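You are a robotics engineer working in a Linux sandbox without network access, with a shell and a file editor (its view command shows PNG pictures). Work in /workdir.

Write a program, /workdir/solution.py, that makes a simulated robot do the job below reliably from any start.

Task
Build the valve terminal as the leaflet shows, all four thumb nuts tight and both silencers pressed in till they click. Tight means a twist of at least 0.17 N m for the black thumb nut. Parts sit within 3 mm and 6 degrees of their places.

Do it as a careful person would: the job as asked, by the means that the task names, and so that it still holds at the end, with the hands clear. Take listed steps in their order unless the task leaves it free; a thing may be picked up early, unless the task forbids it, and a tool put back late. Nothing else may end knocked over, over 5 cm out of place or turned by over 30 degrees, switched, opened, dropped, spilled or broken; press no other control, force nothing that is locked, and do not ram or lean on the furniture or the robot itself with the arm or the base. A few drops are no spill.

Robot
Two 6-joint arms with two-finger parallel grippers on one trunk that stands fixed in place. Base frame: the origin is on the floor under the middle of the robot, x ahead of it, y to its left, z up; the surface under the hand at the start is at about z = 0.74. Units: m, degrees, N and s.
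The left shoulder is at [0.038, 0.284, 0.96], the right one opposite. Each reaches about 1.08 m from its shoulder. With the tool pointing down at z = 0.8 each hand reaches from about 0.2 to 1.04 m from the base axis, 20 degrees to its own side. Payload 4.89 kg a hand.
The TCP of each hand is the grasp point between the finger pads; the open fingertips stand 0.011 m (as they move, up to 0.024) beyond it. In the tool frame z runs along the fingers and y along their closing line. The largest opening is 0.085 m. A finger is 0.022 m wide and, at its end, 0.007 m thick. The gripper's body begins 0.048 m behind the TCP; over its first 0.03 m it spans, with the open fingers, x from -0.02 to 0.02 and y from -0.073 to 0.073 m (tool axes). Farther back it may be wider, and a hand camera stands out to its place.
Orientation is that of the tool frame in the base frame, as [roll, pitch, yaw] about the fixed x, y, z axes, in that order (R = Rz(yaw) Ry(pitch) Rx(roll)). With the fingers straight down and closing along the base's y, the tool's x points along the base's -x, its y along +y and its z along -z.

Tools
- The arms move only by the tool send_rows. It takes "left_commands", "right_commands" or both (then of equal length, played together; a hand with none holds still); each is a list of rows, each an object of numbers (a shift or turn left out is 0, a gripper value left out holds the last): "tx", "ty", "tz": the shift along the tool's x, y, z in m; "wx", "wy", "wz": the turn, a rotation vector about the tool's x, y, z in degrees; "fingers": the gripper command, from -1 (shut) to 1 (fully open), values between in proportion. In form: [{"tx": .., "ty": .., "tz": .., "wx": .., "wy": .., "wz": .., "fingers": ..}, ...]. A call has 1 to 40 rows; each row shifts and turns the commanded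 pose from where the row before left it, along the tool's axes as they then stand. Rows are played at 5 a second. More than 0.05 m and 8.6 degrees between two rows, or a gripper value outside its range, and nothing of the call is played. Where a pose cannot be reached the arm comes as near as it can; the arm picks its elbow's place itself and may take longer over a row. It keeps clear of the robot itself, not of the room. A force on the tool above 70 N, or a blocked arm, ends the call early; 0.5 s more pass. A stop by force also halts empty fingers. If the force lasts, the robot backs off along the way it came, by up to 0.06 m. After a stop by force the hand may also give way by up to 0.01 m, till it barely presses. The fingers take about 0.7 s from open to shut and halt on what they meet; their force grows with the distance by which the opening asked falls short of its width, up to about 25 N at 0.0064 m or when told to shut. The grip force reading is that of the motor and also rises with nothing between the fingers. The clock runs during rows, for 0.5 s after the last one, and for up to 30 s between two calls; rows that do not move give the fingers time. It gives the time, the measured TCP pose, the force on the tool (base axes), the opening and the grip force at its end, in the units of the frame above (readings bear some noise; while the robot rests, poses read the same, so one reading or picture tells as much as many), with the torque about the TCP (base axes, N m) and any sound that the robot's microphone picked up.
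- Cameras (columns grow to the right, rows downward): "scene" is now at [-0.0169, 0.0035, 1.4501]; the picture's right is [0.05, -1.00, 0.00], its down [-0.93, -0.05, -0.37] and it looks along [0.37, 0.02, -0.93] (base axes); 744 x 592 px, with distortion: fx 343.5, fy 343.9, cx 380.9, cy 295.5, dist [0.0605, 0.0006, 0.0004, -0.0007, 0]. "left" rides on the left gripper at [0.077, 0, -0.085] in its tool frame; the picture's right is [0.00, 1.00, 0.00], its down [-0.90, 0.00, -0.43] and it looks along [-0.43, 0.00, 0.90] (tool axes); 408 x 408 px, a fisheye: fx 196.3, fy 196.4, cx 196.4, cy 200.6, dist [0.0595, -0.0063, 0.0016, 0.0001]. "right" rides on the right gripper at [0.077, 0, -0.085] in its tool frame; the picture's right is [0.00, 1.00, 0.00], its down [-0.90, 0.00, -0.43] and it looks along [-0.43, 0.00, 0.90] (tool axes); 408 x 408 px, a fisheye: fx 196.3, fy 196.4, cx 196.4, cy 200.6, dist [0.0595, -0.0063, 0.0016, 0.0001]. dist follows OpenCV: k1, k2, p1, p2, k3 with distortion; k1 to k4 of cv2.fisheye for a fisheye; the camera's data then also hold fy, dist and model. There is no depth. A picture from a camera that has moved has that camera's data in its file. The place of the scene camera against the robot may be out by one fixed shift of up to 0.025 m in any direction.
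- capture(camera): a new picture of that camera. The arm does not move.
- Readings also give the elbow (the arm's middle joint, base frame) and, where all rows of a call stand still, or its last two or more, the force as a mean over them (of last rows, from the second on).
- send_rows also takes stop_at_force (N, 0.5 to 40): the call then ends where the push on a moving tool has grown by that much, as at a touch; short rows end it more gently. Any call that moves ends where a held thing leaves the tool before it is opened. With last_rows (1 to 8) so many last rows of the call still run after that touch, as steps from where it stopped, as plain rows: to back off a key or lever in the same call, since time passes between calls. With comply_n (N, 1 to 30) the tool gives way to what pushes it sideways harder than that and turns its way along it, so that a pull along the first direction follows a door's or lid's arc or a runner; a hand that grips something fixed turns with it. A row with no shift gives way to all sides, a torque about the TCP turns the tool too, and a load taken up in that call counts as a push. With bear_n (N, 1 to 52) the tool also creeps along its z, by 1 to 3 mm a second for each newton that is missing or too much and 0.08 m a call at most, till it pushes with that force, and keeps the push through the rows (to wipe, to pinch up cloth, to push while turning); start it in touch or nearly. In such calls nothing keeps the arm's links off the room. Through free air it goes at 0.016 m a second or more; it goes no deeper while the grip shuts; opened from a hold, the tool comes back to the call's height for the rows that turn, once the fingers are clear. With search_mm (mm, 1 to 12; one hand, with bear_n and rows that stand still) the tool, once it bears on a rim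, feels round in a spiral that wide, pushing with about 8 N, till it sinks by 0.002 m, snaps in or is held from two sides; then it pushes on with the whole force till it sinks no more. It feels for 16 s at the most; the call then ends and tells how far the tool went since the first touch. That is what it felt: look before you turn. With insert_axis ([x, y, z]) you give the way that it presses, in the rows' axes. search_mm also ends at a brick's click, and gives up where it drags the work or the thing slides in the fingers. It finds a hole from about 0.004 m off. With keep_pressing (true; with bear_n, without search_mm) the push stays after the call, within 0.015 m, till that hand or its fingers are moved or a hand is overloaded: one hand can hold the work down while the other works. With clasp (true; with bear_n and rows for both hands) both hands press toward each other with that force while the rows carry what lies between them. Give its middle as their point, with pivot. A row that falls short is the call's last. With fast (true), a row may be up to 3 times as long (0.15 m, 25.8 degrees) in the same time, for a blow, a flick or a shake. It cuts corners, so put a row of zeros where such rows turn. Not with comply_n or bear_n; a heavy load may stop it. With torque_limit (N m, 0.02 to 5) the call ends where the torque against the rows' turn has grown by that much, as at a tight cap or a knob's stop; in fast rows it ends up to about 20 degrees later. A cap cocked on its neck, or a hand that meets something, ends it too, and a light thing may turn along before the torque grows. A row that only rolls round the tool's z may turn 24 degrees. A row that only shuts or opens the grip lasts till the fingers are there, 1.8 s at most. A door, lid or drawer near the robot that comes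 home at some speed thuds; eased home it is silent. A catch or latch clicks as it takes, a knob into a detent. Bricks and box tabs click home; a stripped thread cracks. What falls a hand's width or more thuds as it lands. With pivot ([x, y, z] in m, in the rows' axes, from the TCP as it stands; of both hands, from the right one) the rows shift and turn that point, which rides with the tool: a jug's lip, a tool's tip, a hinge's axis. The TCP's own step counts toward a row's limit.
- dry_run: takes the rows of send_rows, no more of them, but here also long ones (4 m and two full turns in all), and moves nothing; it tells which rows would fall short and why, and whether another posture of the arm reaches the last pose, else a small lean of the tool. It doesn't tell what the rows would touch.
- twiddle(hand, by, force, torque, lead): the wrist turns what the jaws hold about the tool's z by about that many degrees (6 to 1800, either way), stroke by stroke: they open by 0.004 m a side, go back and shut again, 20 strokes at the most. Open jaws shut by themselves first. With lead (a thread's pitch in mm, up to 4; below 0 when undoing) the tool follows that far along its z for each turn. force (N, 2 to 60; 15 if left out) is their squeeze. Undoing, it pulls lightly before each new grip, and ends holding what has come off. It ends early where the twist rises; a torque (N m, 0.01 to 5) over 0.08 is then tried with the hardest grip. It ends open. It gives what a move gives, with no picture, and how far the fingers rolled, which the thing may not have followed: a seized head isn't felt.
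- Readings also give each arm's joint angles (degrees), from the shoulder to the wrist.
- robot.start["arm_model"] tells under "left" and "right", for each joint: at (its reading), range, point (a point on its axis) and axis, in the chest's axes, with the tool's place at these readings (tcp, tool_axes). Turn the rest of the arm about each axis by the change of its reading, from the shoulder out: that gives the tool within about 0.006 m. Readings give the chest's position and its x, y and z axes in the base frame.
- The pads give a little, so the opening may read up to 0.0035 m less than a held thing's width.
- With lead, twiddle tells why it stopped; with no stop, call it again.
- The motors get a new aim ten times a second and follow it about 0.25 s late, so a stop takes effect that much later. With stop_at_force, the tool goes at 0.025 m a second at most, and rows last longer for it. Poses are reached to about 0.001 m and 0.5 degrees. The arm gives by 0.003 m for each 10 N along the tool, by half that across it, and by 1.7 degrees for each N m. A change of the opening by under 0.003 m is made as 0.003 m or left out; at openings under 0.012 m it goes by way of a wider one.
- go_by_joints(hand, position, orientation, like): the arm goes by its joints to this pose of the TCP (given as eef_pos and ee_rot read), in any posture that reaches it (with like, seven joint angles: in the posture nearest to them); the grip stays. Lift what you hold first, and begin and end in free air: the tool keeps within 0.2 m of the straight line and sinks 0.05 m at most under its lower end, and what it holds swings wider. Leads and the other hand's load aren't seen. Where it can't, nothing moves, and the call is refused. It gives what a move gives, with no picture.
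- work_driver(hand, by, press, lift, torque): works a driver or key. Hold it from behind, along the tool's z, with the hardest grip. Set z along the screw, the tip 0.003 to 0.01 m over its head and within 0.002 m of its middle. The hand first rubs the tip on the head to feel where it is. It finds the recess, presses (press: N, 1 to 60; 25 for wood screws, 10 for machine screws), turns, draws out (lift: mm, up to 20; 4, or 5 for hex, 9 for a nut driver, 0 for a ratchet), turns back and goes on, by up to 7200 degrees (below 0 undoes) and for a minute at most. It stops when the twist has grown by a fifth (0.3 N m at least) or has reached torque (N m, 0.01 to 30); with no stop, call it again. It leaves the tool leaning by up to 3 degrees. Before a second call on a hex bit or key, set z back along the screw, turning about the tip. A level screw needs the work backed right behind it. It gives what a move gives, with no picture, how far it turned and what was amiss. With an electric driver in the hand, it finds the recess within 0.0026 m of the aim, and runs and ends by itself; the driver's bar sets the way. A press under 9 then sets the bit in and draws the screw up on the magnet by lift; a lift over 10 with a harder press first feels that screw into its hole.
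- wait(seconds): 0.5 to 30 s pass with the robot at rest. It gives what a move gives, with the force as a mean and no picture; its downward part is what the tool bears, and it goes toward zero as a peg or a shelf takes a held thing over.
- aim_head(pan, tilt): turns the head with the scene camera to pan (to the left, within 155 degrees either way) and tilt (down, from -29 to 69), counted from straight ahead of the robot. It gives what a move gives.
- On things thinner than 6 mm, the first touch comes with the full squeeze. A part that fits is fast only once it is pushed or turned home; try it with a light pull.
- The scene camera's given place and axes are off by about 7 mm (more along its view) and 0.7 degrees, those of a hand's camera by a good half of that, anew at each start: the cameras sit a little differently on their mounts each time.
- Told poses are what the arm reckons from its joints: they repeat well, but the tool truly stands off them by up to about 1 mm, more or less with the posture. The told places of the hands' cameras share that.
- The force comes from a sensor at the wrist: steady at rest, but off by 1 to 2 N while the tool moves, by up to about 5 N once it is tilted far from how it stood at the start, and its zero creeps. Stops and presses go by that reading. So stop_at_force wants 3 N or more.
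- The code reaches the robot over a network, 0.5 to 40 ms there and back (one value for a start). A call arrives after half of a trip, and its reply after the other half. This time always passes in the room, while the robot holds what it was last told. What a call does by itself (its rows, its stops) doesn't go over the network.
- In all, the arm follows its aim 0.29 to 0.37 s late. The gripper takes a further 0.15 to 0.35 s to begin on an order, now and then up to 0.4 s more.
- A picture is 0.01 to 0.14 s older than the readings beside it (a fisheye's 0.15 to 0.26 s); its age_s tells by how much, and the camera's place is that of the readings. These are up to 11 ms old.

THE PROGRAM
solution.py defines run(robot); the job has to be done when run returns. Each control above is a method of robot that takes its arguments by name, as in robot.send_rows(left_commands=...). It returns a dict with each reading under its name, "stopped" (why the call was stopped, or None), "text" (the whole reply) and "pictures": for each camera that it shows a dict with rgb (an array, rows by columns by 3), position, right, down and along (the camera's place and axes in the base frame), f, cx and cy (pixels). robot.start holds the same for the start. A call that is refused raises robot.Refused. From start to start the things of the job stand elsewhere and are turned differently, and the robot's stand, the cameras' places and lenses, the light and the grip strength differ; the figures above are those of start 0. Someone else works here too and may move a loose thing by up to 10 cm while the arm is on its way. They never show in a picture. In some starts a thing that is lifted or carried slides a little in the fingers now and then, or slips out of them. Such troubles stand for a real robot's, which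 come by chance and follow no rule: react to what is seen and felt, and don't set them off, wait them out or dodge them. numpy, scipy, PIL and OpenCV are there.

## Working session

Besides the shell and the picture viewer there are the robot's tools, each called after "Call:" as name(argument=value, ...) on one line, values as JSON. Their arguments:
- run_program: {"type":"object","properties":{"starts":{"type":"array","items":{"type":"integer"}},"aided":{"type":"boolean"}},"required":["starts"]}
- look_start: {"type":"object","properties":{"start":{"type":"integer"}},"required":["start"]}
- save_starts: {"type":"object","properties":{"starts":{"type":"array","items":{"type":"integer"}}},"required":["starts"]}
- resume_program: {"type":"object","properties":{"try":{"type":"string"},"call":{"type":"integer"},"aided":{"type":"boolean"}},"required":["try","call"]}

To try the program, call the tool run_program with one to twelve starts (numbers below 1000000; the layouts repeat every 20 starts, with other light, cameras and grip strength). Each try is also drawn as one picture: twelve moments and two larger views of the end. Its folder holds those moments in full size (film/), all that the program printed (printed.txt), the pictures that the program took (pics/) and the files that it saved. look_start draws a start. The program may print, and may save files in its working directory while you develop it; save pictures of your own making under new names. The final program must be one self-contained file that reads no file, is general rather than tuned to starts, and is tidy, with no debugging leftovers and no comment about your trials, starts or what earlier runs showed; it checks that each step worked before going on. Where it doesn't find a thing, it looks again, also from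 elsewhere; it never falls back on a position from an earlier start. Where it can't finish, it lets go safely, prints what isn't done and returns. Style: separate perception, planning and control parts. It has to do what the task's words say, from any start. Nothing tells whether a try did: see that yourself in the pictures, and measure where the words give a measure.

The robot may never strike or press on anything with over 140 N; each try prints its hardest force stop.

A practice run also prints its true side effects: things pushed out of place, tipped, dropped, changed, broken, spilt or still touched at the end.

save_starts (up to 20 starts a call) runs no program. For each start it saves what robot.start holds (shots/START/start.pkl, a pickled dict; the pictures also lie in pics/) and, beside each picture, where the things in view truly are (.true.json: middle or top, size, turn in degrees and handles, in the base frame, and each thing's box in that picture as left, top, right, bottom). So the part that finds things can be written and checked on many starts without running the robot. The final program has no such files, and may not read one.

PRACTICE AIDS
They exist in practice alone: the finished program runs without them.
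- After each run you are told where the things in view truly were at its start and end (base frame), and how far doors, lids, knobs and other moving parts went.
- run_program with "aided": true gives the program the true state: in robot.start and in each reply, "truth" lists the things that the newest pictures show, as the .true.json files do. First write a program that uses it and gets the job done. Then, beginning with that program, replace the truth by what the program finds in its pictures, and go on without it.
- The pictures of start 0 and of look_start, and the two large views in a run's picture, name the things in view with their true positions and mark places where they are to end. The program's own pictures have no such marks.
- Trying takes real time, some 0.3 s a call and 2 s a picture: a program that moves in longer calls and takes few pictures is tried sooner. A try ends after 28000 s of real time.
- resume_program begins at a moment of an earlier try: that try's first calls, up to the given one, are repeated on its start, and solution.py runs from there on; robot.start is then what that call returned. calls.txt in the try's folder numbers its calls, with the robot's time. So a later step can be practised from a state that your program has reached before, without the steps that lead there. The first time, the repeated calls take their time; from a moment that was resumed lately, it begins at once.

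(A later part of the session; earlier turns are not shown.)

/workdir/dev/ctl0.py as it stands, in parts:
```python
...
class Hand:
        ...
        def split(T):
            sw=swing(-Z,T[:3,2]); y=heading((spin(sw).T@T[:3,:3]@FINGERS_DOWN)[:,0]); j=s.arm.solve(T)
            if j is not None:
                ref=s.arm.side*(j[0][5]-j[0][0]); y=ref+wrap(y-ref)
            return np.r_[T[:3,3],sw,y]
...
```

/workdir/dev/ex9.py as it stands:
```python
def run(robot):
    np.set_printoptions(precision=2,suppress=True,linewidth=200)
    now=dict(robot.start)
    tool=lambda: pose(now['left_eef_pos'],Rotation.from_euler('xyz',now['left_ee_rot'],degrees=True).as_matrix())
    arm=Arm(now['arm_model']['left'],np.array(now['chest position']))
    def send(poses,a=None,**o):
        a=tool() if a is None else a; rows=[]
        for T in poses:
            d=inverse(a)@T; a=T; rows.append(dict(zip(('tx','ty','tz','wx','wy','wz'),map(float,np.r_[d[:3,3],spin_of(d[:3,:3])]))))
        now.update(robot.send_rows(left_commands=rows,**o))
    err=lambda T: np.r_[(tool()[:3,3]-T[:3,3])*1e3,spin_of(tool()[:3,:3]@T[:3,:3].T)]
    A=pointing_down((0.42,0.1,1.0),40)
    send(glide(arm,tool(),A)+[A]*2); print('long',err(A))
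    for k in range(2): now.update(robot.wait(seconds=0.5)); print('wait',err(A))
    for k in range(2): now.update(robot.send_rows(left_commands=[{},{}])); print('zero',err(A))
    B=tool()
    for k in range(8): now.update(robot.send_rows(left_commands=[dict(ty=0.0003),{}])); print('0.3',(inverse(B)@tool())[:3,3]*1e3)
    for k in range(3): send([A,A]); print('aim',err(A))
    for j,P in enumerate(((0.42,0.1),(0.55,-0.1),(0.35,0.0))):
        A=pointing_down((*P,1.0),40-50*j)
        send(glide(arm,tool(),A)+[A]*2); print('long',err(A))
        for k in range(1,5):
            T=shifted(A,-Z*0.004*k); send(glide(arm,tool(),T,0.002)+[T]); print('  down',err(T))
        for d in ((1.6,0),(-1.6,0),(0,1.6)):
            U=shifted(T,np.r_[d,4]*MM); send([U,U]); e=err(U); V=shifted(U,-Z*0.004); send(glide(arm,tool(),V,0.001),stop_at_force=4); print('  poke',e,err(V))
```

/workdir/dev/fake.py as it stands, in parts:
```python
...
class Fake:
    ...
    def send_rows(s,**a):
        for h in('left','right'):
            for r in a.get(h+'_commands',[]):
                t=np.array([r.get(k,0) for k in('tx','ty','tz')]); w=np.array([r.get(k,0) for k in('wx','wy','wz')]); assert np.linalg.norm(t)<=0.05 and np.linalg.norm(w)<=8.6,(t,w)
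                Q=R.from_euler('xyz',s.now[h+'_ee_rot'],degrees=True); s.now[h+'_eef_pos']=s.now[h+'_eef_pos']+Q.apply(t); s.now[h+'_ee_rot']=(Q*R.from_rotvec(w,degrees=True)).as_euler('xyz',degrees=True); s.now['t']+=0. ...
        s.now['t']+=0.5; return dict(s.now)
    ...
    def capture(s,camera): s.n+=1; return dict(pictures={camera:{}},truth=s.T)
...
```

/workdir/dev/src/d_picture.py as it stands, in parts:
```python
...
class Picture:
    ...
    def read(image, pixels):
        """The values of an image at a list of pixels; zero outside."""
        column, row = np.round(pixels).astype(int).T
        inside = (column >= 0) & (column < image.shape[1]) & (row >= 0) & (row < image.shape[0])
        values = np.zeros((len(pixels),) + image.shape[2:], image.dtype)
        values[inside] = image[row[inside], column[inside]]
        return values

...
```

```bash
cd /workdir/runs; ls; sed -n 60,75p 007_start5/calls.txt | cut -c1-260; cat 007_start5/printed.txt | tail -40 | cut -c1-250
```

```text
002_start6
003_start5
004_start6
005_start5
006_start5
007_start5
008_start5
009_start0
009_start10
009_start11
009_start12
009_start14
009_start15
009_start18
009_start19
009_start3
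009_start4
009_start6
009_start9
010_start9
011_start12
012_start6
012_start9
013_start0
013_start10
013_start11
013_start12
013_start14
013_start15
013_start18
013_start19
013_start3
013_start4
014_start5
015_start5
016_start0
016_start18
016_start5
016_start6
017_start0
017_start18
017_start3
017_start4
017_start5
017_start6
60 78.3 s send_rows
61 78.3 s capture
62 98.8 s twiddle
63 98.8 s capture
64 128.4 s twiddle
65 128.4 s capture
66 193.3 s twiddle
67 193.3 s capture
68 252.0 s twiddle
69 252.0 s capture
70 253.5 s send_rows
71 253.5 s capture
72 254.4 s send_rows
73 256.6 s send_rows
74 258.2 s send_rows
75 258.2 s capture
right_force: [0.3, 0.2, -0.2]
right_torque: [-0.02, 0.06, 0.0]
right_width: 0.0853
right_grasp_force: 0.0
right_joint angles: [-42.6, -15.6, 0.0, 79.6, 64.1, 90.0, -42.6]
right_elbow: [-0.0191, -0.337, 1.3689]
left joints allow a turn about the tool's z of: [200.0, -150.0]
chest position: [-0.0001, 0.0001, 0.96]
chest axes: [[1.0, 0.0, 0.0], [0.0, 1.0, 0.0], [0.0, 0.0, 1.0]]
head pan, tilt: [0.3, 60.9]
stopped in row 8 (left hand): the force on the tool changed by as much as was asked; the commanded pose now lies on the row's line, as far along as the tool got
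twiddle t 98.8 p [0.457  0.0839 0.8838] e [ 0.4 -0.3  5.1] [  -0.3   -0.2 -179.6] F [0.1, -0.4, 0.2] M [0.06, 0.01, -0.01] w 0.0381 0.0 ['fingers rolled: 360.0', 'strokes: 3'] 
[25.2, 13.4, 0.0, 115.7, 129.0, 89.8, -154.3]
   truth [([0.277, -0.367, 0.759], -151.0, 0, [0.752, 0.767]), ([0.49, -0.218, 0.759], -16.0, 0, [0.752, 0.767]), ([0.556, -0.362, 0.75], 122.0, 24, [0.736, 0.763]), ([0.457, 0.084, 0.862], 4.0, 0, [0.855, 0.87])]
twiddle t 128.4 p [0.4562 0.084  0.8828] e [-0.4 -0.2  4.1] [  -0.6    0.5 -179.3] F [-0.1, 0.0, 0.5] M [-0.01, -0.01, 0.0] w 0.0381 0.1 ['fingers rolled: 360.0', 'strokes: 3'] 
[25.4, 13.6, 0.0, 115.5, 128.6, 90.1, -153.7]
   truth [([0.277, -0.367, 0.759], -152.0, 0, [0.752, 0.767]), ([0.49, -0.218, 0.759], -17.0, 0, [0.752, 0.767]), ([0.556, -0.362, 0.75], 122.0, 24, [0.736, 0.763]), ([0.457, 0.084, 0.861], 4.0, 0, [0.854, 0.869])]
twiddle t 193.3 p [0.4569 0.0839 0.8819] e [ 0.3 -0.3  3.2] [   0.1    0.9 -178.6] F [0.5, 0.1, 0.6] M [-0.01, 0.08, 0.01] w 0.0381 0.1 ['fingers rolled: 900.0', 'strokes: 6'] 
[25.6, 13.7, 0.0, 115.6, 129.2, 90.6, -152.8]
   truth [([0.277, -0.367, 0.759], -152.0, 0, [0.752, 0.767]), ([0.49, -0.218, 0.759], -17.0, 0, [0.752, 0.767]), ([0.556, -0.362, 0.75], 122.0, 23, [0.736, 0.763]), ([0.457, 0.084, 0.859], -174.0, 0, [0.851, 0.866])]
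twiddle t 252.0 p [0.4565 0.0842 0.8817] e [-0.1  0.   3. ] [  0.5   0.6 -40.8] F [0.2, 0.1, 0.8] M [-0.01, 0.04, 0.01] w 0.0375 0.0 ['fingers rolled: 559.0', 'strokes: 6', 'stopped: the twist at the wrist rose to the torque asked for'] STOP
[25.5, 13.8, 0.0, 115.4, 128.7, 90.5, -15.1]
   truth [([0.277, -0.367, 0.759], -152.0, 0, [0.752, 0.767]), ([0.49, -0.218, 0.759], -17.0, 0, [0.752, 0.767]), ([0.556, -0.362, 0.75], 122.0, 22, [0.736, 0.763]), ([0.457, 0.084, 0.857], -23.0, 0, [0.85, 0.865])]
   truth [([0.277, -0.367, 0.759], -152.0, 0, [0.752, 0.767]), ([0.49, -0.218, 0.759], -17.0, 0, [0.752, 0.767]), ([0.556, -0.362, 0.75], 122.0, 22, [0.736, 0.763]), ([0.457, 0.084, 0.857], -23.0, 0, [0.85, 0.865])]
p [ 0.279  -0.1039  0.752 ] rpy [  0.    0.  -88.5] {} mad 0.25 [0. 0.]
at t 259.8 p [ 0.2795 -0.1032  0.8082] e [0.5 0.7 0.2] [ 0.  -0.3  0.1] F [0.4, 0.3, 0.5] M [-0.04, 0.06, 0.01] w 0.0375 0.1 [] 
p [ 0.2794 -0.104   0.752 ] rpy [  0.    0.  -87.9] {} mad 0.18 [-0.  0.]
shut t 261.3 p [ 0.2795 -0.1032  0.8083] e [0.5 0.7 0.3] [ 0.  -0.3  0.1] F [0.3, 0.0, 0.7] M [-0.02, 0.05, 0.01] w 0.0181 25.7 [] 
up t 263.2 p [ 0.279  -0.1033  0.9502] e [-0.   0.6  0.2] [ 0.1 -0.3  0.1] F [0.3, -0.3, -0.2] M [0.04, 0.05, 0.0] w 0.0181 25.5 [] 
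[0.     0.0001 0.0562]
over t 267.4 p [ 0.4077 -0.1287  0.8712] e [-0.2  0.2 22.7] [ 0.1 -0.1 -0.1] F [0.1, 0.1, 0.5] M [-0.01, 0.03, 0.02] w 0.0181 25.8 [] 
  down t 270.5 p [ 0.4085 -0.1289  0.8512] e [0.6 0.  2.7] [-0.3 -0.2 -0. ] F [0.3, -0.8, 0.3] M [-0.03, 0.02, 0.01] w 0.0175 25.9 [] STOP
   truth [([0.408, -0.129, 0.822], -165.0, 1, [0.795, 0.85]), ([0.524, -0.309, 0.779], 52.0, 0, [0.752, 0.807])]
bear 10 t 272.2 p [ 0.4088 -0.1293  0.8494] e [ 0.9 -0.4  0.9] [-0.3 -0.2 -0. ] F [1.8, -1.1, 8.4] M [-0.02, 0.08, 0.0] w 0.0175 25.8 [] 
   truth [([0.408, -0.13, 0.821], -165.0, 1, [0.793, 0.848]), ([0.524, -0.309, 0.779], 52.0, 0, [0.752, 0.807])]
bear 18 t 273.9 p [ 0.4085 -0.1298  0.8483] e [ 0.6 -0.9 -0.2] [-0.1 -0.  -0. ] F [-2.5, 0.4, 18.1] M [0.05, 0.12, 0.04] w 0.0175 25.5 ['heard: snap'] 
   truth [([0.408, -0.13, 0.82], -165.0, 0, [0.792, 0.847]), ([0.524, -0.309, 0.779], 52.0, 0, [0.752, 0.807])]
bear 26 t 275.7 p [ 0.4086 -0.1298  0.8482] e [ 0.7 -0.9 -0.3] [-0.2 -0.  -0.1] F [-3.5, 2.3, 24.7] M [0.05, 0.2, 0.02] w 0.0175 25.6 [] 
   truth [([0.408, -0.13, 0.82], -166.0, 0, [0.792, 0.847]), ([0.524, -0.309, 0.779], 52.0, 0, [0.752, 0.807])]
   truth [([0.408, -0.13, 0.82], -166.0, 0, [0.792, 0.847]), ([0.524, -0.309, 0.779], 52.0, 0, [0.752, 0.807])]
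```

```bash
cd /workdir/runs; grep -n "roll\|firm zero\|== thumb" 017_start5/log.txt | head -120 | cut -c1-160
```

```text
152: 497  734.0 p82  == thumb nut on the red plate   cpu 98
166: 546  807.7 p89      roll 78: 78 twist 0.03 F [-3.3, -0.6, 0.8] w 0.024 4.4
167: 551  815.4 p89      roll 78: 78 twist 0.01 F [-3.6, -2.8, 1.1] w 0.0248 6.6
168: 556  823.7 p89      roll 78: 78 twist -0.01 F [-0.4, -0.1, 0.6] w 0.024 6.0
169: 561  831.4 p89      roll 78: 78 twist 0.01 F [0.2, -0.1, 0.9] w 0.0248 6.4
170: 566  839.1 p89      roll 78: 78 twist -0.01 F [0.2, -0.4, 0.9] w 0.0248 6.6
171: 572  847.9 p89      roll 78: 78 twist 0.01 F [-0.6, -0.5, 0.6] w 0.024 4.6
172: 577  855.6 p89      roll 78: 78 twist 0.02 F [-2.9, -0.4, 0.8] w 0.0248 6.1
173: 582  863.7 p89      roll 78: 78 twist 0.02 F [-3.3, -0.5, 1.3] w 0.024 5.9
174: 587  871.4 p89      roll 78: 78 twist 0.01 F [-3.2, -0.3, 0.7] w 0.0248 6.8
175: 592  879.2 p89      roll 78: 78 twist 0.0 F [-2.8, 0.7, 0.5] w 0.024 6.2
176: 597  886.7 p89      roll 78: 78 twist 0.01 F [-0.7, -0.2, 3.0] w 0.0248 6.7
177: 603  896.2 p89      roll 78: 78 twist -0.04 F [-0.5, -0.1, 0.7] w 0.0243 7.1
178: 608  904.0 p89      roll 78: 78 twist 0.02 F [-3.1, -0.3, 0.6] w 0.0243 5.3
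179: 613  911.7 p89      roll 78: 78 twist 0.01 F [-3.9, -0.2, 1.1] w 0.0248 8.2
180: 619  921.2 p89      roll 78: 78 twist -0.01 F [-3.2, -0.5, 1.0] w 0.024 5.5
181: 624  929.2 p89      roll 78: 78 twist 0.01 F [-3.3, -3.2, 1.4] w 0.0248 7.0
182: 629  937.3 p89      roll 78: 78 twist 0.02 F [-4.1, -2.1, 1.1] w 0.024 6.2
183: 634  946.0 p89      roll 78: 78 twist -0.01 F [-3.2, -0.5, 1.6] w 0.0248 7.5
184: 639  953.9 p89      roll 78: 78 twist 0.01 F [-3.2, -3.6, 1.8] w 0.0243 5.8
185: 644  962.5 p89      roll 78: 78 twist 0.02 F [-2.7, -0.4, 1.3] w 0.0248 7.5
186: 649  970.2 p89      roll 78: 78 twist 0.0 F [-1.0, -0.7, 3.7] w 0.024 6.0
187: 654  977.9 p89      roll 78: 78 twist -0.03 F [0.1, -0.5, 0.8] w 0.0248 7.5
188: 659  985.6 p89      roll 78: 78 twist -0.03 F [0.3, -0.7, 0.7] w 0.0243 6.9
189: 665  994.4 p89      roll 78: 78 twist 0.01 F [-2.9, -0.4, 1.0] w 0.0248 7.5
190: 670 1002.6 p89      roll 78: 78 twist 0.0 F [-2.4, 0.8, 0.9] w 0.0248 7.6
191: 675 1010.3 p89      roll 78: 78 twist 0.0 F [-0.1, -0.1, 0.8] w 0.0243 6.9
192: 680 1018.7 p89      roll 78: 78 twist -0.01 F [0.5, -0.9, 1.0] w 0.0248 8.8
193: 685 1026.4 p89      roll 78: 78 twist -0.04 F [-0.3, 0.0, 0.8] w 0.024 5.8
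194: 693 1036.7 p89      roll 78: 43 twist 0.01 F [0.3, 0.0, 1.3] w 0.0243 7.0
195: 698 1043.6 p89      roll 12: 12 twist 0.06 F [-0.4, -0.6, 0.9] w 0.0243 25.3
196: 699 1044.9 p89      roll 4: 4 twist 0.07 F [1.0, 0.2, 0.7] w 0.024 25.9
197: 700 1046.2 p89      roll 4: 4 twist 0.09 F [0.2, -0.9, 1.2] w 0.024 25.8
198: 701 1047.5 p89      roll 4: 4 twist 0.1 F [0.4, -1.0, 1.4] w 0.0243 25.7
199: 702 1048.8 p89      roll 4: 4 twist 0.13 F [-0.3, -0.7, 0.9] w 0.0243 25.9
200: 703 1050.1 p89      roll 4: 4 twist 0.22 F [-0.1, -0.5, 0.5] w 0.0243 25.4
201: 704 1051.5 p89      roll 4: 4 twist 0.16 F [0.0, -0.8, 0.8] w 0.0248 26.0
202: 705 1052.8 p89      roll 4: 4 twist 0.1 F [0.5, -0.6, 1.1] w 0.0248 25.6
203: 705 1052.8 p89    firm zero 0.0 angle 39 peak 0.22
204: 707 1055.6 p89  == thumb nut on the blue valve   cpu 105
218: 753 1118.5 p96      roll 288: 288 twist -0.03 F [0.8, -0.7, 1.0] w 0.0248 7.3
219: 758 1129.9 p96      roll 288: 289 twist 0.01 F [-0.3, -1.1, 3.9] w 0.024 6.5
220: 763 1141.4 p96      roll 288: 288 twist 0.01 F [0.2, -0.8, 4.3] w 0.0248 6.3
221: 768 1152.9 p96      roll 288: 288 twist -0.01 F [0.0, -1.3, 3.9] w 0.0248 7.3
222: 774 1165.5 p96      roll 288: 288 twist -0.04 F [0.1, -0.4, 1.3] w 0.0243 7.0
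223: 781 1178.7 p96      roll 288: 288 twist 0.02 F [3.7, 2.4, 1.1] w 0.024 6.1
224: 786 1190.2 p96      roll 288: 288 twist 0.02 F [2.9, -0.4, 2.8] w 0.0248 7.5
225: 793 1203.3 p96      roll 288: 211 twist -0.01 F [0.4, -0.1, 0.9] w 0.0248 7.6
226: 798 1212.0 p96      roll 12: 12 twist 0.15 F [0.6, -0.4, 1.2] w 0.0248 25.7
227: 799 1213.3 p96      roll 4: 4 twist 0.07 F [0.9, 0.2, 1.1] w 0.0248 25.4
228: 800 1214.6 p96      roll 4: 4 twist 0.03 F [1.4, 1.1, 1.4] w 0.0248 25.0
229: 801 1215.9 p96      roll 4: 4 twist -0.02 F [-0.7, -1.0, 1.9] w 0.0243 25.4
230: 802 1217.2 p96      roll 4: 4 twist 0.11 F [0.4, -0.8, 1.6] w 0.024 26.5
231: 803 1218.5 p96      roll 4: 4 twist 0.1 F [-0.7, -1.1, 2.3] w 0.024 26.1
232: 804 1219.8 p96      roll 4: 4 twist 0.13 F [-0.2, -0.4, 1.8] w 0.0243 25.6
233: 805 1221.1 p96      roll 4: 4 twist 0.18 F [1.3, 0.2, 1.3] w 0.0243 26.0
234: 806 1222.4 p96      roll 4: 4 twist 0.2 F [1.4, 0.3, 0.8] w 0.0243 26.0
235: 807 1223.7 p96      roll 4: 4 twist 0.18 F [1.0, 0.8, 1.2] w 0.0248 26.0
236: 808 1225.0 p96      roll 4: 4 twist 0.18 F [-0.5, -1.1, 2.4] w 0.0248 25.8
237: 809 1226.3 p96      roll 4: 4 twist 0.15 F [1.1, -0.5, 1.8] w 0.0248 25.8
238: 810 1227.6 p96      roll 4: 4 twist 0.08 F [-0.2, -0.9, 1.6] w 0.0248 25.6
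239: 810 1227.6 p96    firm zero -0.01 angle 60 peak 0.21
240: 812 1230.5 p96  == thumb nut on the green valve   cpu 109
262: 894 1358.9 p108     roll 288: 288 twist -0.01 F [-2.4, 0.0, 1.4] w 0.024 6.7
263: 900 1371.8 p108     roll 288: 288 twist 0.01 F [-2.1, 0.0, 0.8] w 0.024 4.6
264: 905 1383.2 p108     roll 288: 288 twist 0.0 F [0.2, 1.9, 3.2] w 0.0248 6.6
265: 912 1396.0 p108     roll 288: 288 twist -0.01 F [0.1, 2.5, 1.7] w 0.024 5.9
266: 917 1406.9 p108     roll 288: 288 twist -0.03 F [-1.3, 0.0, 3.7] w 0.0248 6.5
267: 922 1417.8 p108     roll 288: 288 twist 0.01 F [0.4, 3.4, 1.6] w 0.0243 6.1
268: 927 1429.2 p108     roll 288: 288 twist 0.01 F [-0.6, 2.5, 3.1] w 0.0248 7.5
269: 932 1440.9 p108     roll 288: 288 twist -0.02 F [-2.6, 1.1, 1.2] w 0.0243 8.2
270: 939 1451.9 p108     roll 288: 30 twist 0.01 F [0.9, -0.8, 2.3] w 0.0243 5.8
271: 946 1461.6 p108     roll 12: 12 twist 0.24 F [1.0, 3.8, 1.2] w 0.0243 26.5
272: 946 1461.6 p108   firm zero -0.02 angle 12 peak 0.26
273: 948 1464.4 p108 == thumb nut on the orange valve   cpu 125
287: 999 1539.5 p115     roll 288: 288 twist -0.05 F [0.2, 0.6, 1.0] w 0.0243 5.5
288:1004 1550.6 p115     roll 288: 288 twist -0.02 F [0.4, -0.6, 0.5] w 0.0248 6.6
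289:1009 1561.9 p115     roll 288: 288 twist -0.03 F [-2.4, 1.0, 1.1] w 0.024 6.2
290:1014 1572.9 p115     roll 288: 288 twist -0.01 F [0.2, 2.5, 0.2] w 0.0248 6.6
291:1020 1585.0 p115     roll 288: 288 twist -0.03 F [-2.5, 1.4, 0.7] w 0.024 6.5
292:1025 1596.9 p115     roll 288: 288 twist -0.05 F [0.1, 0.5, 2.8] w 0.0248 6.9
293:1032 1610.8 p115     roll 288: 288 twist -0.01 F [-0.4, 3.0, 0.5] w 0.0243 5.7
294:1037 1623.5 p115     roll 288: 288 twist -0.01 F [-0.7, 3.0, 0.8] w 0.0248 9.6
295:1042 1632.4 p115     roll 12: 11 twist 0.06 F [-0.5, 0.0, 0.9] w 0.024 26.0
296:1043 1633.7 p115     roll 4: 4 twist 0.1 F [0.9, -0.9, 0.6] w 0.024 25.6
297:1044 1635.0 p115     roll 4: 4 twist 0.12 F [-2.6, -0.1, 0.6] w 0.0243 25.9
298:1045 1636.3 p115     roll 4: 4 twist 0.13 F [-3.8, 0.1, 2.1] w 0.0243 25.8
299:1046 1637.7 p115     roll 4: 4 twist 0.15 F [-3.7, -2.0, 2.1] w 0.0243 25.8
300:1047 1639.0 p115     roll 4: 4 twist 0.11 F [-3.5, 0.3, 2.4] w 0.0248 25.9
301:1048 1640.3 p115     roll 4: 4 twist 0.1 F [-2.7, 0.4, 0.5] w 0.0248 25.6
302:1049 1641.6 p115     roll 4: 4 twist 0.1 F [-3.4, 0.1, 1.0] w 0.0248 25.4
303:1050 1642.9 p115     roll 4: 4 twist 0.06 F [-3.6, 0.9, 1.3] w 0.0248 26.0
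304:1051 1644.2 p115     roll 4: 4 twist 0.03 F [-3.2, 0.5, 1.2] w 0.0248 25.6
305:1052 1645.5 p115     roll 4: 4 twist 0.05 F [-3.3, 1.5, 2.3] w 0.0243 25.6
306:1053 1646.8 p115     roll 4: 4 twist 0.09 F [-3.9, 3.0, 1.6] w 0.024 25.8
307:1054 1648.1 p115     roll 4: 4 twist 0.18 F [0.6, -0.4, 0.5] w 0.0243 26.0
308:1055 1649.4 p115     roll 4: 4 twist 0.12 F [-3.3, 3.3, 2.5] w 0.0248 26.2
309:1056 1650.7 p115     roll 4: 4 twist 0.13 F [-2.7, -0.3, 0.4] w 0.0248 25.4
310:1057 1652.0 p115     roll 4: 4 twist 0.12 F [-2.5, 1.5, 1.9] w 0.0248 25.9
311:1058 1653.3 p115     roll 4: 4 twist 0.07 F [-1.6, 2.0, 0.4] w 0.0248 25.5
312:1058 1653.3 p115   firm zero -0.04 angle 76 peak 0.22
```

```bash
cd /workdir; cat > solution.py <<'EOF'
import numpy as np
def run(robot):
    def P(*a):
        with open('log.txt','a') as f: print(*a,file=f)
    def send(rows,**o):
        r=robot.send_rows(left_commands=rows,**o); return r
    def yaw():
        r=robot.capture(camera='left'); T=[t for t in r['truth'] if 'nut' in t['name']]
        t=min(T,key=lambda t:np.linalg.norm(np.array(t['centre'])-(0.457,0.084,0.86))); return t['yaw'],t['centre'][2]
    def op(w): return send([{'fingers':2*w/0.085-1}])
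    def roll(a,per=24,**o):
        n=int(np.ceil(abs(a)/per)) or 1
        return send([{'wz':a/n}]*n+[{}]*2,**o)
    j=lambda r:r['left_joint angles'][-1]
    r=robot.wait(seconds=0.5); P(r['text'][:900]); P(yaw())
    j0=j(r)
    for k in range(6):
        op(0.0215); r=roll(200,torque_limit=0.1); r2=robot.wait(seconds=0.5); a=abs(j(r2)-j0)
        P('light',a,r['stopped'],r2['left_torque'],r2['left_width'],r2['left_grasp_force'],r2['left_eef_pos'])
        r3=op(0.034); P('  open',r3['left_torque']); roll(-a); P(yaw())
        if r['stopped']: break
    for lim,per in ((0.1,2),(0.14,2),(0.18,2),(0.22,2),(0.26,2),(0.26,2),(0.3,2),(0.3,6),(0.35,6)):
        r0=robot.wait(seconds=0.5); j0=j(r0); r1=op(0); 
        r=roll(per*38 if per<3 else 150,per,torque_limit=lim); r2=robot.wait(seconds=0.5); a=abs(j(r2)-j0)
        P('firm',lim,per,'angle',round(a,1),str(r['stopped'])[:90],'tz',r0['left_torque'][2],r1['left_torque'][2],r['left_torque'][2],r2['left_torque'][2],r2['left_width'],r2['left_grasp_force'])
        op(0.034); roll(-a); P('   ',yaw())
    for tq in (0.25,0.3,0.35):
        r=robot.twiddle(hand='left',by=200,force=60,torque=tq); P('twiddle',tq,[l for l in r['text'].split('\n') if 'roll' in l or 'strok' in l or 'stop' in l],j(r),yaw())
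        roll(-(j(r)-j0))
EOF
```

```text
(no output)
```

Call:
resume_program(try="007_start5", call=67, aided=true)

```text
start 5: the program ran to its end; ended at 355 s after 104 calls; force stops 0; side effects: none; picture: runs/018_start5/film.png
truly, at the start (base frame, m): valve manifold middle [0.433, -0.02, 0.806], turned -90.0 degrees; blue valve middle [0.532, 0.296, 0.774], turned -2.0 degrees; solenoid coil middle [0.251, 0.268, 0.767], turned 50.0 degrees; green valve middle [0.402, 0.236, 0.774], turned -25.0 degrees; solenoid coil middle [0.286, 0.111, 0.767], turned -18.0 degrees; orange valve middle [0.308, 0.358, 0.774], turned -99.0 degrees; solenoid coil middle [0.391, 0.394, 0.763], turned -172.0 degrees; red blanking plate middle [0.264, -0.238, 0.76], turned -136.0 degrees; black thumb nut middle [0.277, -0.367, 0.759], turned -152.0 degrees; black thumb nut middle [0.49, -0.218, 0.759], turned -17.0 degrees; black thumb nut middle [0.556, -0.362, 0.75], turned 121.0 degrees; black thumb nut middle [0.328, -0.15, 0.759], turned 0.0 degrees; white silencer middle [0.279, -0.104, 0.779], turned -164.0 degrees; white silencer middle [0.524, -0.309, 0.779], turned 52.0 degrees; valve terminal leaflet middle [0.686, -0.097, 0.873], turned -92.0 degrees; valve terminal board middle [0.383, -0.02, 0.755], turned -90.0 degrees
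truly, at the end (base frame, m): valve manifold middle [0.406, -0.069, 0.806], turned -84.0 degrees; blue valve middle [0.395, 0.035, 0.812], turned -84.0 degrees; solenoid coil middle [0.25, 0.266, 0.767], turned 50.0 degrees; green valve middle [0.401, 0.233, 0.774], turned -25.0 degrees; solenoid coil middle [0.425, 0.038, 0.835], turned -84.0 degrees; orange valve middle [0.307, 0.355, 0.774], turned -99.0 degrees; solenoid coil middle [0.389, 0.394, 0.76], turned -171.0 degrees; red blanking plate middle [0.263, -0.241, 0.76], turned -136.0 degrees; black thumb nut middle [0.276, -0.371, 0.759], turned -151.0 degrees; black thumb nut middle [0.489, -0.221, 0.759], turned -17.0 degrees; black thumb nut middle [0.556, -0.362, 0.749], turned 123.0 degrees; black thumb nut middle [0.419, 0.037, 0.859], turned 110.0 degrees; white silencer middle [0.278, -0.107, 0.779], turned -164.0 degrees; white silencer middle [0.523, -0.313, 0.779], turned 52.0 degrees; valve terminal board middle [0.382, -0.023, 0.755], turned -90.0 degrees; valve terminal leaflet middle [0.686, -0.097, 0.873], turned -92.0 degrees
```

```bash
cd /workdir/runs/018_start5; cat log.txt | cut -c1-260; cat calls.txt | sed -n 64,75p
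```

```text
t: 194.3
left_eef_pos: [0.4568, 0.0838, 0.8822]
left_ee_rot: [-179.4, -0.1, 1.5]
left_force: [0.6, -0.2, 0.7]
left_mean force: [0.5, 0.01, 0.51]
left_torque: [0.03, 0.09, 0.0]
left_width: 0.0381
left_grasp_force: 0.2
left_joint angles: [25.6, 13.7, 0.0, 115.6, 129.2, 90.6, -152.8]
left_elbow: [0.1479, 0.3701, 1.373]
right_eef_pos: [0.3999, -0.5506, 1.2997]
right_ee_rot: [-179.9, 0.1, -180.0]
right_force: [0.2, 0.0, 0.0]
right_mean force: [0.27, 0.13, -0.05]
right_torque: [0.0, 0.04, 0.01]
right_width: 0.0853
right_grasp_force: 0.1
right_joint angles: [-42.6, -15.6, 0.0, 79.6, 64.1, 90.0, -42.6]
right_elbow: [-0.019, -0.337, 1.369]
chest position: [-0.0001, 0.0001, 0.96]
chest axes: [[1.0, 0.0, 0.0], [0.0, 1.0, 0.0], [0.0, 0.0, 1.0]]
head pan, tilt: [0.3, 60.9]
(-174.0, 0.859)
light 22.69999999999999 None [0.01, 0.03, 0.02] 0.0248 7.3 [0.4568, 0.0837, 0.8822]
  open [-0.04, 0.01, 0.0]
(163.0, 0.859)
light 22.5 None [0.0, 0.09, 0.0] 0.024 5.8 [0.4565, 0.0838, 0.882]
  open [-0.01, 0.02, 0.0]
(144.0, 0.859)
light 22.5 None [0.11, 0.0, 0.02] 0.0248 7.8 [0.4566, 0.0835, 0.8819]
  open [0.01, 0.07, 0.0]
(120.0, 0.859)
light 22.5 None [0.25, 0.05, 0.05] 0.0248 8.6 [0.4557, 0.0836, 0.8817]
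  open [0.06, 0.08, 0.01]
(97.0, 0.859)
light 22.5 stopped in row 3 (left hand): the held thing left the tool; the commanded pose is now the measured one [0.02, 0.06, -0.01] 0.0243 6.8 [0.4548, 0.0838, 0.8816]
  open [-0.01, 0.08, 0.0]
(81.0, 0.859)
firm 0.1 2 angle 22.9 None tz 0.01 0.02 -0.01 0.01 0.0251 25.8
    (71.0, 0.859)
firm 0.14 2 angle 22.9 None tz 0.03 0.13 0.0 -0.01 0.0251 25.4
    (48.0, 0.859)
firm 0.18 2 angle 8.4 stopped in row 5 (left hand): the held thing left the tool; the commanded pose is now the  tz 0.02 -0.02 0.05 0.05 0.0 20.2
    (105.0, 0.859)
firm 0.22 2 angle 23.1 None tz 0.07 0.02 0.07 0.07 0.0 21.3
    (110.0, 0.859)
firm 0.26 2 angle 22.8 None tz 0.07 0.06 0.13 0.13 0.0 20.8
    (110.0, 0.859)
firm 0.26 2 angle 22.9 None tz 0.13 0.14 0.19 0.18 0.0 20.9
    (110.0, 0.859)
firm 0.3 2 angle 22.8 None tz 0.22 0.18 0.27 0.26 0.0 21.2
    (110.0, 0.859)
firm 0.3 6 angle 22.4 None tz 0.29 0.27 0.25 0.25 0.0 22.0
    (110.0, 0.859)
firm 0.35 6 angle 22.3 None tz 0.27 0.29 0.26 0.28 0.0 21.4
    (110.0, 0.859)
twiddle 0.25 ['fingers rolled: 0.0', 'strokes: 0', 'stopped: the jaws are shut, and hold nothing'] -153.2 (110.0, 0.859)
twiddle 0.3 ['fingers rolled: 0.0', 'strokes: 0', 'stopped: the jaws are shut, and hold nothing'] -153.2 (110.0, 0.859)
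twiddle 0.35 ['fingers rolled: 0.0', 'strokes: 0', 'stopped: the jaws are shut, and hold nothing'] -153.5 (110.0, 0.859)
64 128.4 s twiddle
65 128.4 s capture
66 193.3 s twiddle
67 193.3 s capture
68 194.3 s wait
69 194.3 s capture
70 195.6 s send_rows
71 196.7 s send_rows
72 197.8 s wait
73 199.1 s send_rows
74 200.4 s send_rows
75 200.4 s capture
```

```bash
cd /workdir; python3 - <<'EOF'
s=open('solution.py').read()
s=s.replace("    j0=j(r)\n","    roll(-270); r=robot.wait(seconds=0.5); j0=j(r); P(j0)\n",1)
s=s.replace("for k in range(6):","for k in range(8):")
open('solution.py','w').write(s)
EOF
```

```text
(no output)
```

Call:
resume_program(try="007_start5", call=67, aided=true)

```text
start 5: the program ran to its end; ended at 375 s after 94 calls; force stops 0; side effects: none; picture: runs/019_start5/film.png
truly, at the start (base frame, m): valve manifold middle [0.433, -0.02, 0.806], turned -90.0 degrees; blue valve middle [0.532, 0.296, 0.774], turned -2.0 degrees; solenoid coil middle [0.251, 0.268, 0.767], turned 50.0 degrees; green valve middle [0.402, 0.236, 0.774], turned -25.0 degrees; solenoid coil middle [0.286, 0.111, 0.767], turned -18.0 degrees; orange valve middle [0.308, 0.358, 0.774], turned -99.0 degrees; solenoid coil middle [0.391, 0.394, 0.763], turned -172.0 degrees; red blanking plate middle [0.264, -0.238, 0.76], turned -136.0 degrees; black thumb nut middle [0.277, -0.367, 0.759], turned -152.0 degrees; black thumb nut middle [0.49, -0.218, 0.759], turned -17.0 degrees; black thumb nut middle [0.556, -0.362, 0.75], turned 121.0 degrees; black thumb nut middle [0.328, -0.15, 0.759], turned 0.0 degrees; white silencer middle [0.279, -0.104, 0.779], turned -164.0 degrees; white silencer middle [0.524, -0.309, 0.779], turned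 52.0 degrees; valve terminal leaflet middle [0.686, -0.097, 0.873], turned -92.0 degrees; valve terminal board middle [0.383, -0.02, 0.755], turned -90.0 degrees
truly, at the end (base frame, m): valve manifold middle [0.433, -0.02, 0.806], turned -90.0 degrees; blue valve middle [0.433, 0.084, 0.812], turned -90.0 degrees; solenoid coil middle [0.251, 0.268, 0.767], turned 50.0 degrees; green valve middle [0.402, 0.236, 0.774], turned -25.0 degrees; solenoid coil middle [0.464, 0.084, 0.835], turned -90.0 degrees; orange valve middle [0.308, 0.358, 0.774], turned -99.0 degrees; solenoid coil middle [0.39, 0.396, 0.76], turned -172.0 degrees; red blanking plate middle [0.264, -0.238, 0.76], turned -136.0 degrees; black thumb nut middle [0.277, -0.367, 0.759], turned -152.0 degrees; black thumb nut middle [0.49, -0.218, 0.759], turned -17.0 degrees; black thumb nut middle [0.556, -0.362, 0.749], turned 122.0 degrees; black thumb nut middle [0.457, 0.084, 0.857], turned -27.0 degrees; white silencer middle [0.279, -0.104, 0.779], turned -164.0 degrees; white silencer middle [0.524, -0.309, 0.779], turned 52.0 degrees; valve terminal board middle [0.383, -0.02, 0.755], turned -90.0 degrees; valve terminal leaflet middle [0.686, -0.097, 0.873], turned -92.0 degrees
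```

```bash
cd /workdir/runs/019_start5; tail -n +22 log.txt | cut -c1-260; tail -8 calls.txt
```

```text
head pan, tilt: [0.3, 60.9]
(-174.0, 0.859)
116.9
light 199.9 None [-0.02, 0.04, -0.02] 0.0248 7.2 [0.4568, 0.084, 0.8813]
  open [0.0, 0.04, 0.0]
(-12.0, 0.858)
light 200.0 None [0.05, 0.04, 0.02] 0.0243 6.4 [0.4568, 0.0838, 0.8812]
  open [0.03, 0.04, 0.01]
(148.0, 0.858)
light 165.5 stopped in row 9 (left hand): the torque grew by the amount asked; the commanded pose is now the measured one [0.0, 0.01, 0.0] 0.024 6.0 [0.4569, 0.084, 0.8813]
  open [0.01, 0.08, 0.0]
(2.0, 0.857)
firm 0.1 2 angle 0.6 stopped in row 3 (left hand): the torque grew by the amount asked; the commanded pose is n tz -0.01 -0.01 -0.09 -0.04 0.0248 25.6
    (1.0, 0.857)
firm 0.14 2 angle 4.8 stopped in row 4 (left hand): the torque grew by the amount asked; the commanded pose is n tz 0.01 0.0 -0.1 -0.01 0.0248 25.5
    (-4.0, 0.857)
firm 0.18 2 angle 4.4 stopped in row 3 (left hand): the torque grew by the amount asked; the commanded pose is n tz -0.01 0.0 -0.1 -0.03 0.0248 25.9
    (-8.0, 0.857)
firm 0.22 2 angle 4.0 stopped in row 3 (left hand): the torque grew by the amount asked; the commanded pose is n tz 0.0 0.03 -0.02 0.01 0.0243 26.0
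    (-13.0, 0.857)
firm 0.26 2 angle 5.1 stopped in row 4 (left hand): the torque grew by the amount asked; the commanded pose is n tz -0.01 0.01 -0.09 -0.02 0.0243 25.7
    (-16.0, 0.857)
firm 0.26 2 angle 6.3 stopped in row 4 (left hand): the torque grew by the amount asked; the commanded pose is n tz 0.0 -0.02 -0.1 -0.03 0.0243 26.3
    (-17.0, 0.857)
firm 0.3 2 angle 10.1 stopped in row 7 (left hand): the torque grew by the amount asked; the commanded pose is n tz 0.0 -0.01 -0.07 -0.05 0.0243 25.9
    (-20.0, 0.857)
firm 0.3 6 angle 12.4 stopped in row 4 (left hand): the torque grew by the amount asked; the commanded pose is n tz 0.0 -0.01 -0.08 -0.02 0.0243 25.8
    (-23.0, 0.857)
firm 0.35 6 angle 149.9 None tz 0.0 -0.05 0.05 0.07 0.0248 25.7
    (-25.0, 0.857)
twiddle 0.25 ['fingers rolled: 7.0', 'strokes: 2', 'stopped: the twist at the wrist rose to the torque asked for'] 102.6 (-25.0, 0.857)
twiddle 0.3 ['fingers rolled: 200.0', 'strokes: 3'] -120.4 (-26.0, 0.857)
twiddle 0.35 ['fingers rolled: 200.0', 'strokes: 3'] -15.8 (-27.0, 0.857)
154 317.9 s capture
155 319.2 s send_rows
156 340.1 s twiddle
157 340.1 s capture
158 341.4 s send_rows
159 373.1 s twiddle
160 373.1 s capture
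161 375.4 s send_rows
```

```bash
cd /workdir/runs; grep -h "took w" 01[5-7]*/log.txt | awk '{print int($NF)}' | sort -n | uniq -c; awk '/== silencer 1/,0' 017_start6/log.txt | cut -c1-170 | head -150
```

```text
     17 24
     57 25
     28 26
     35 35
      9 36
1231 1904.4 p139 == silencer 1   cpu 161
1239 1912.6 p141   update 2 pics, 2 loose
1239 1912.6 p141   examined left 2 silencer [ 0.329 -0.091  0.78 ] tilt 0 q 0.96 [err [0.1 0.4 0.6] yaw -36.3 tilt 0.0/0]
1243 1918.9 p141   plan left w 18 c 0.00 lean 0>0 final True [ 0.509 -0.079  0.791]
1246 1921.5 p142   confirm True q 0.98 silencer [ 0.329 -0.09   0.779] tilt 0 q 0.96 [err [0.3 0.5 0.5] yaw -36.2 tilt 0.0/0]
1251 1931.1 p142   took w 0.0181 f 25.6
1255 1934.5 p143   load d [0. 0. 0.] [0. 0. 0.] [err [-0.1  0.1 -0.1] yaw -24.9 tilt 0.2/0]
1255 1934.5 p143   track 0.57 d [-0.3  0.3] -0.06
1259 1940.7 p144   load d [0. 0. 0.] [0. 0. 0.] [err [-0.5 -0.2  0.1] yaw -24.4 tilt 0.1/0]
1259 1940.7 p144   track 0.63 d [-1.1 -0.2] -0.19
1261 1944.9 p144     feel False short [-0.6  0.1  0.1] F [-0.1, -3.4, 0.3]
1262 1948.4 p144     feel True short [-0.3 -0.3  4.1] F [0.0, -1.3, 0.7]
1266 1952.0 p145   track 0.55 d [0.7 0.2] 0.04
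1271 1956.1 p146   track 0.67 d [ 0.1 -0.1] 0.00
1273 1961.4 p146     feel True short [ 0.1 -0.2  5.5] F [0.4, -0.3, 0.8]
1274 1963.1 p146       ! send_rows ['heard: snap']
1274 1963.1 p146     bear 20 snaps 1 z 0.8710 F [-2.9, 0.3, 19.7]
1278 1968.4 p146 == silencer 2   cpu 165
1292 1986.2 p148   update 2 pics, 1 loose
1301 2006.9 p150   update 4 pics, 1 loose
1301 2006.9 p150   examined right 4 silencer [ 0.413 -0.407  0.748] tilt 90 q 0.78 [err [-0.3 -0.2 -0.5] yaw 0.4 tilt 90.2/90]
1305 2019.4 p150   plan right w 18 c 0.30 lean 30>60 final True [ 0.459 -0.079  0.791]
1308 2022.0 p151   confirm True q 0.90 silencer [ 0.413 -0.407  0.748] tilt 90 q 0.78 [err [-0.3 -0.2 -0.5] yaw 0.5 tilt 90.2/90]
1313 2031.6 p151   took w 0.0177 f 25.9
1317 2039.0 p152   load d [0. 0. 0.] [0. 0. 0.] [err [ 0.3 -0.5 -0.2] yaw -78.2 tilt 0.1/0]
1317 2039.0 p152   track 0.58 d [1.1 1.5] -0.61
1321 2045.3 p153   load d [0. 0. 0.] [0. 0. 0.] [err [-0.2  0.2  0.4] yaw -78.1 tilt 0.2/0]
1321 2045.3 p153   track 0.64 d [0.2 0.4] 0.31
1323 2049.1 p153     feel True short [-0.5  0.2  4.4] F [0.5, -0.1, 2.1]
1325 2053.1 p153     feel True short [0.2 0.1 5.6] F [0.6, -0.7, 2.9]
1327 2056.8 p153     feel True short [-0.4 -0.1  4.6] F [0.1, -0.7, 2.5]
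1329 2061.2 p153     feel True short [ 0.  -0.2  2.5] F [0.5, -0.2, 2.2]
1331 2065.4 p153     feel True short [0.1 0.9 2.2] F [0.7, -0.2, 1.8]
1333 2069.2 p153     feel True short [0.3 0.1 5.5] F [0.0, -0.2, 2.7]
1335 2073.1 p153     feel True short [ 0.2 -0.   5.5] F [0.6, -0.6, 2.5]
1337 2077.0 p153     feel True short [-0.1  0.2  5.8] F [0.1, -0.1, 3.0]
1339 2080.7 p153     feel True short [0.4 0.2 5.5] F [1.1, -0.2, 2.9]
1341 2084.5 p153     feel True short [-0.6 -0.1  5.5] F [0.7, -0.1, 3.2]
1343 2088.4 p153     feel True short [-0.2  0.4  5.7] F [0.2, -0.2, 3.1]
1345 2092.3 p153     feel True short [-0.2 -0.3  4. ] F [0.4, -0.3, 2.2]
1347 2096.7 p153     feel True short [ 0.2 -0.2  3.7] F [0.2, -0.6, 2.2]
1349 2100.6 p153     feel True short [-0.   0.1  4.5] F [0.7, -0.8, 2.2]
1351 2104.4 p153     feel True short [-0.3  0.2  5.6] F [0.3, -0.4, 3.0]
1353 2108.1 p153     feel True short [0.4 0.1 5.5] F [0.2, -0.6, 3.0]
1355 2111.9 p153     feel True short [-0.3 -0.4  5.6] F [0.3, -0.6, 3.1]
1357 2115.7 p153     feel True short [0.2 0.2 5.3] F [0.5, -0.4, 3.3]
1359 2119.4 p153     feel True short [-0.2 -0.1  5.7] F [0.6, -0.3, 2.9]
1360 2120.7 p153 SETBACK the silencer does not go on
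1366 2133.3 p153     feel True short [-0.2  0.5  8. ] F [0.8, -1.8, 0.2]
1368 2136.1 p153   set down
1376 2142.5 p155   update 2 pics, 1 loose
1384 2153.7 p157   update 4 pics, 1 loose
1384 2153.7 p157   examined right 4 silencer [ 0.333 -0.029  0.761] tilt 90 q 0.90 [err [ 0.5  0.3 -0.4] yaw -0.2 tilt 90.0/90]
1388 2162.6 p157   plan right w 18 c 0.30 lean 30>60 final True [ 0.46  -0.081  0.791]
1391 2165.1 p158   confirm True q 0.98 silencer [ 0.333 -0.029  0.761] tilt 90 q 0.90 [err [ 0.5  0.3 -0.4] yaw -0.2 tilt 90.0/90]
1396 2174.6 p158   took w 0.0177 f 25.8
1400 2179.3 p159   load d [0. 0. 0.] [0. 0. 0.] [err [ 0.9  0.3 -0.1] yaw -77.8 tilt 0.2/0]
1400 2179.3 p159   track 0.64 d [-0.2 -0.3] -0.03
1404 2185.6 p160   load d [0. 0. 0.] [0. 0. 0.] [err [1.1 0.3 0.1] yaw -77.8 tilt 0.2/0]
1404 2185.6 p160   track 0.62 d [0.2 0.6] 0.03
1406 2189.1 p160     feel True short [ 0.3 -0.3  5.4] F [0.0, -0.5, 2.8]
1408 2192.9 p160     feel True short [ 0.5 -0.1  5.8] F [0.2, -0.5, 3.0]
1411 2197.6 p160     feel True short [ 0.4 -0.1  5.6] F [0.2, -0.8, 2.5]
1413 2201.9 p160     feel True short [-0.3 -0.1  2.8] F [-0.3, -0.6, 2.6]
1415 2206.0 p160     feel True short [0.2 0.4 2.9] F [0.4, -0.1, 2.4]
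1417 2209.9 p160     feel True short [ 0.6 -0.2  5.9] F [0.6, -0.7, 3.6]
1419 2213.6 p160     feel True short [-0.2 -0.2  5.9] F [0.6, -0.6, 2.9]
1421 2217.3 p160     feel True short [ 0.  -0.4  5.8] F [0.5, -0.6, 3.5]
1423 2221.0 p160     feel True short [-0.3 -0.2  5.8] F [0.5, -0.5, 3.6]
1425 2224.8 p160     feel True short [-0.3  0.5  5.8] F [0.3, -0.7, 3.4]
1427 2228.6 p160     feel True short [0.3 0.1 5.7] F [0.3, -0.7, 2.9]
1429 2232.7 p160     feel True short [-0.4  0.1  4.5] F [0.1, -1.1, 2.4]
1431 2236.9 p160     feel True short [0.6 0.  2.9] F [0.3, -0.6, 2.9]
1434 2242.1 p160     feel True short [0.2 0.1 4.5] F [0.5, -0.4, 2.8]
1436 2245.9 p160     feel True short [-0.2 -0.2  5.5] F [0.3, -0.7, 3.6]
1438 2249.6 p160     feel True short [ 0.2 -0.   5.8] F [0.4, -0.8, 3.5]
1440 2253.4 p160     feel True short [0.5 0.3 5.9] F [1.0, -0.7, 2.9]
1442 2257.1 p160     feel True short [-0.2 -0.1  5.7] F [0.5, -1.0, 3.3]
1444 2260.7 p160     feel True short [-0.4 -0.2  5.8] F [0.3, -0.9, 3.8]
1445 2262.0 p160 SETBACK the silencer does not go on
1451 2274.4 p160     feel True short [-0.5  0.4  9.4] F [0.7, -2.0, 0.7]
1453 2277.4 p160   set down
1461 2283.9 p162   update 2 pics, 1 loose
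1469 2295.3 p164   update 4 pics, 1 loose
1469 2295.3 p164   examined right 4 silencer [ 0.333 -0.029  0.761] tilt 90 q 0.90 [err [ 0.4  0.1 -0.4] yaw -0.8 tilt 90.0/90]
1473 2304.4 p164   plan right w 18 c 0.30 lean 30>60 final True [ 0.46  -0.081  0.791]
1476 2307.0 p165   confirm True q 0.98 silencer [ 0.333 -0.029  0.761] tilt 90 q 0.90 [err [ 0.4  0.1 -0.4] yaw -0.8 tilt 90.0/90]
1481 2316.7 p165   took w 0.0177 f 26.2
1485 2321.4 p166   load d [0. 0. 0.] [0. 0. 0.] [err [ 1.2 -0.1  0.7] yaw -75.6 tilt 0.1/0]
1485 2321.4 p166   track 0.63 d [-0.3 -0.4] 0.02
1489 2327.7 p167   load d [0. 0. 0.] [0. 0. 0.] [err [ 1.2 -0.1  0.8] yaw -75.6 tilt 0.1/0]
1489 2327.7 p167   track 0.64 d [0.2 0.2] 0.09
1491 2331.2 p167     feel True short [0.4 0.2 5.3] F [0.4, -1.3, 3.3]
1493 2334.9 p167     feel True short [0.4 0.2 6.1] F [0.4, -1.3, 3.2]
1495 2338.6 p167     feel True short [-0.  -0.3  5.8] F [0.4, -1.1, 2.8]
1497 2343.2 p167     feel False short [-0.4 -0.5 -0.5] F [0.5, -1.1, 2.8]
1498 2345.8 p167     feel True short [-0.3 -0.6  4.5] F [0.5, -1.4, 3.7]
1503 2350.5 p168   track 0.75 d [-0.1  0.4] -0.02
1508 2357.0 p169   track 0.73 d [-1.6 -1.4] -0.10
1510 2362.0 p169     feel True short [0.7 0.2 5.5] F [0.8, -1.5, 2.1]
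1511 2363.7 p169       ! send_rows ['heard: snap']
1511 2363.7 p169     bear 20 snaps 1 z 0.8710 F [-1.1, -3.7, 18.4]
1519 2375.4 p169 END real 2446 cpu 191 MB 421
```

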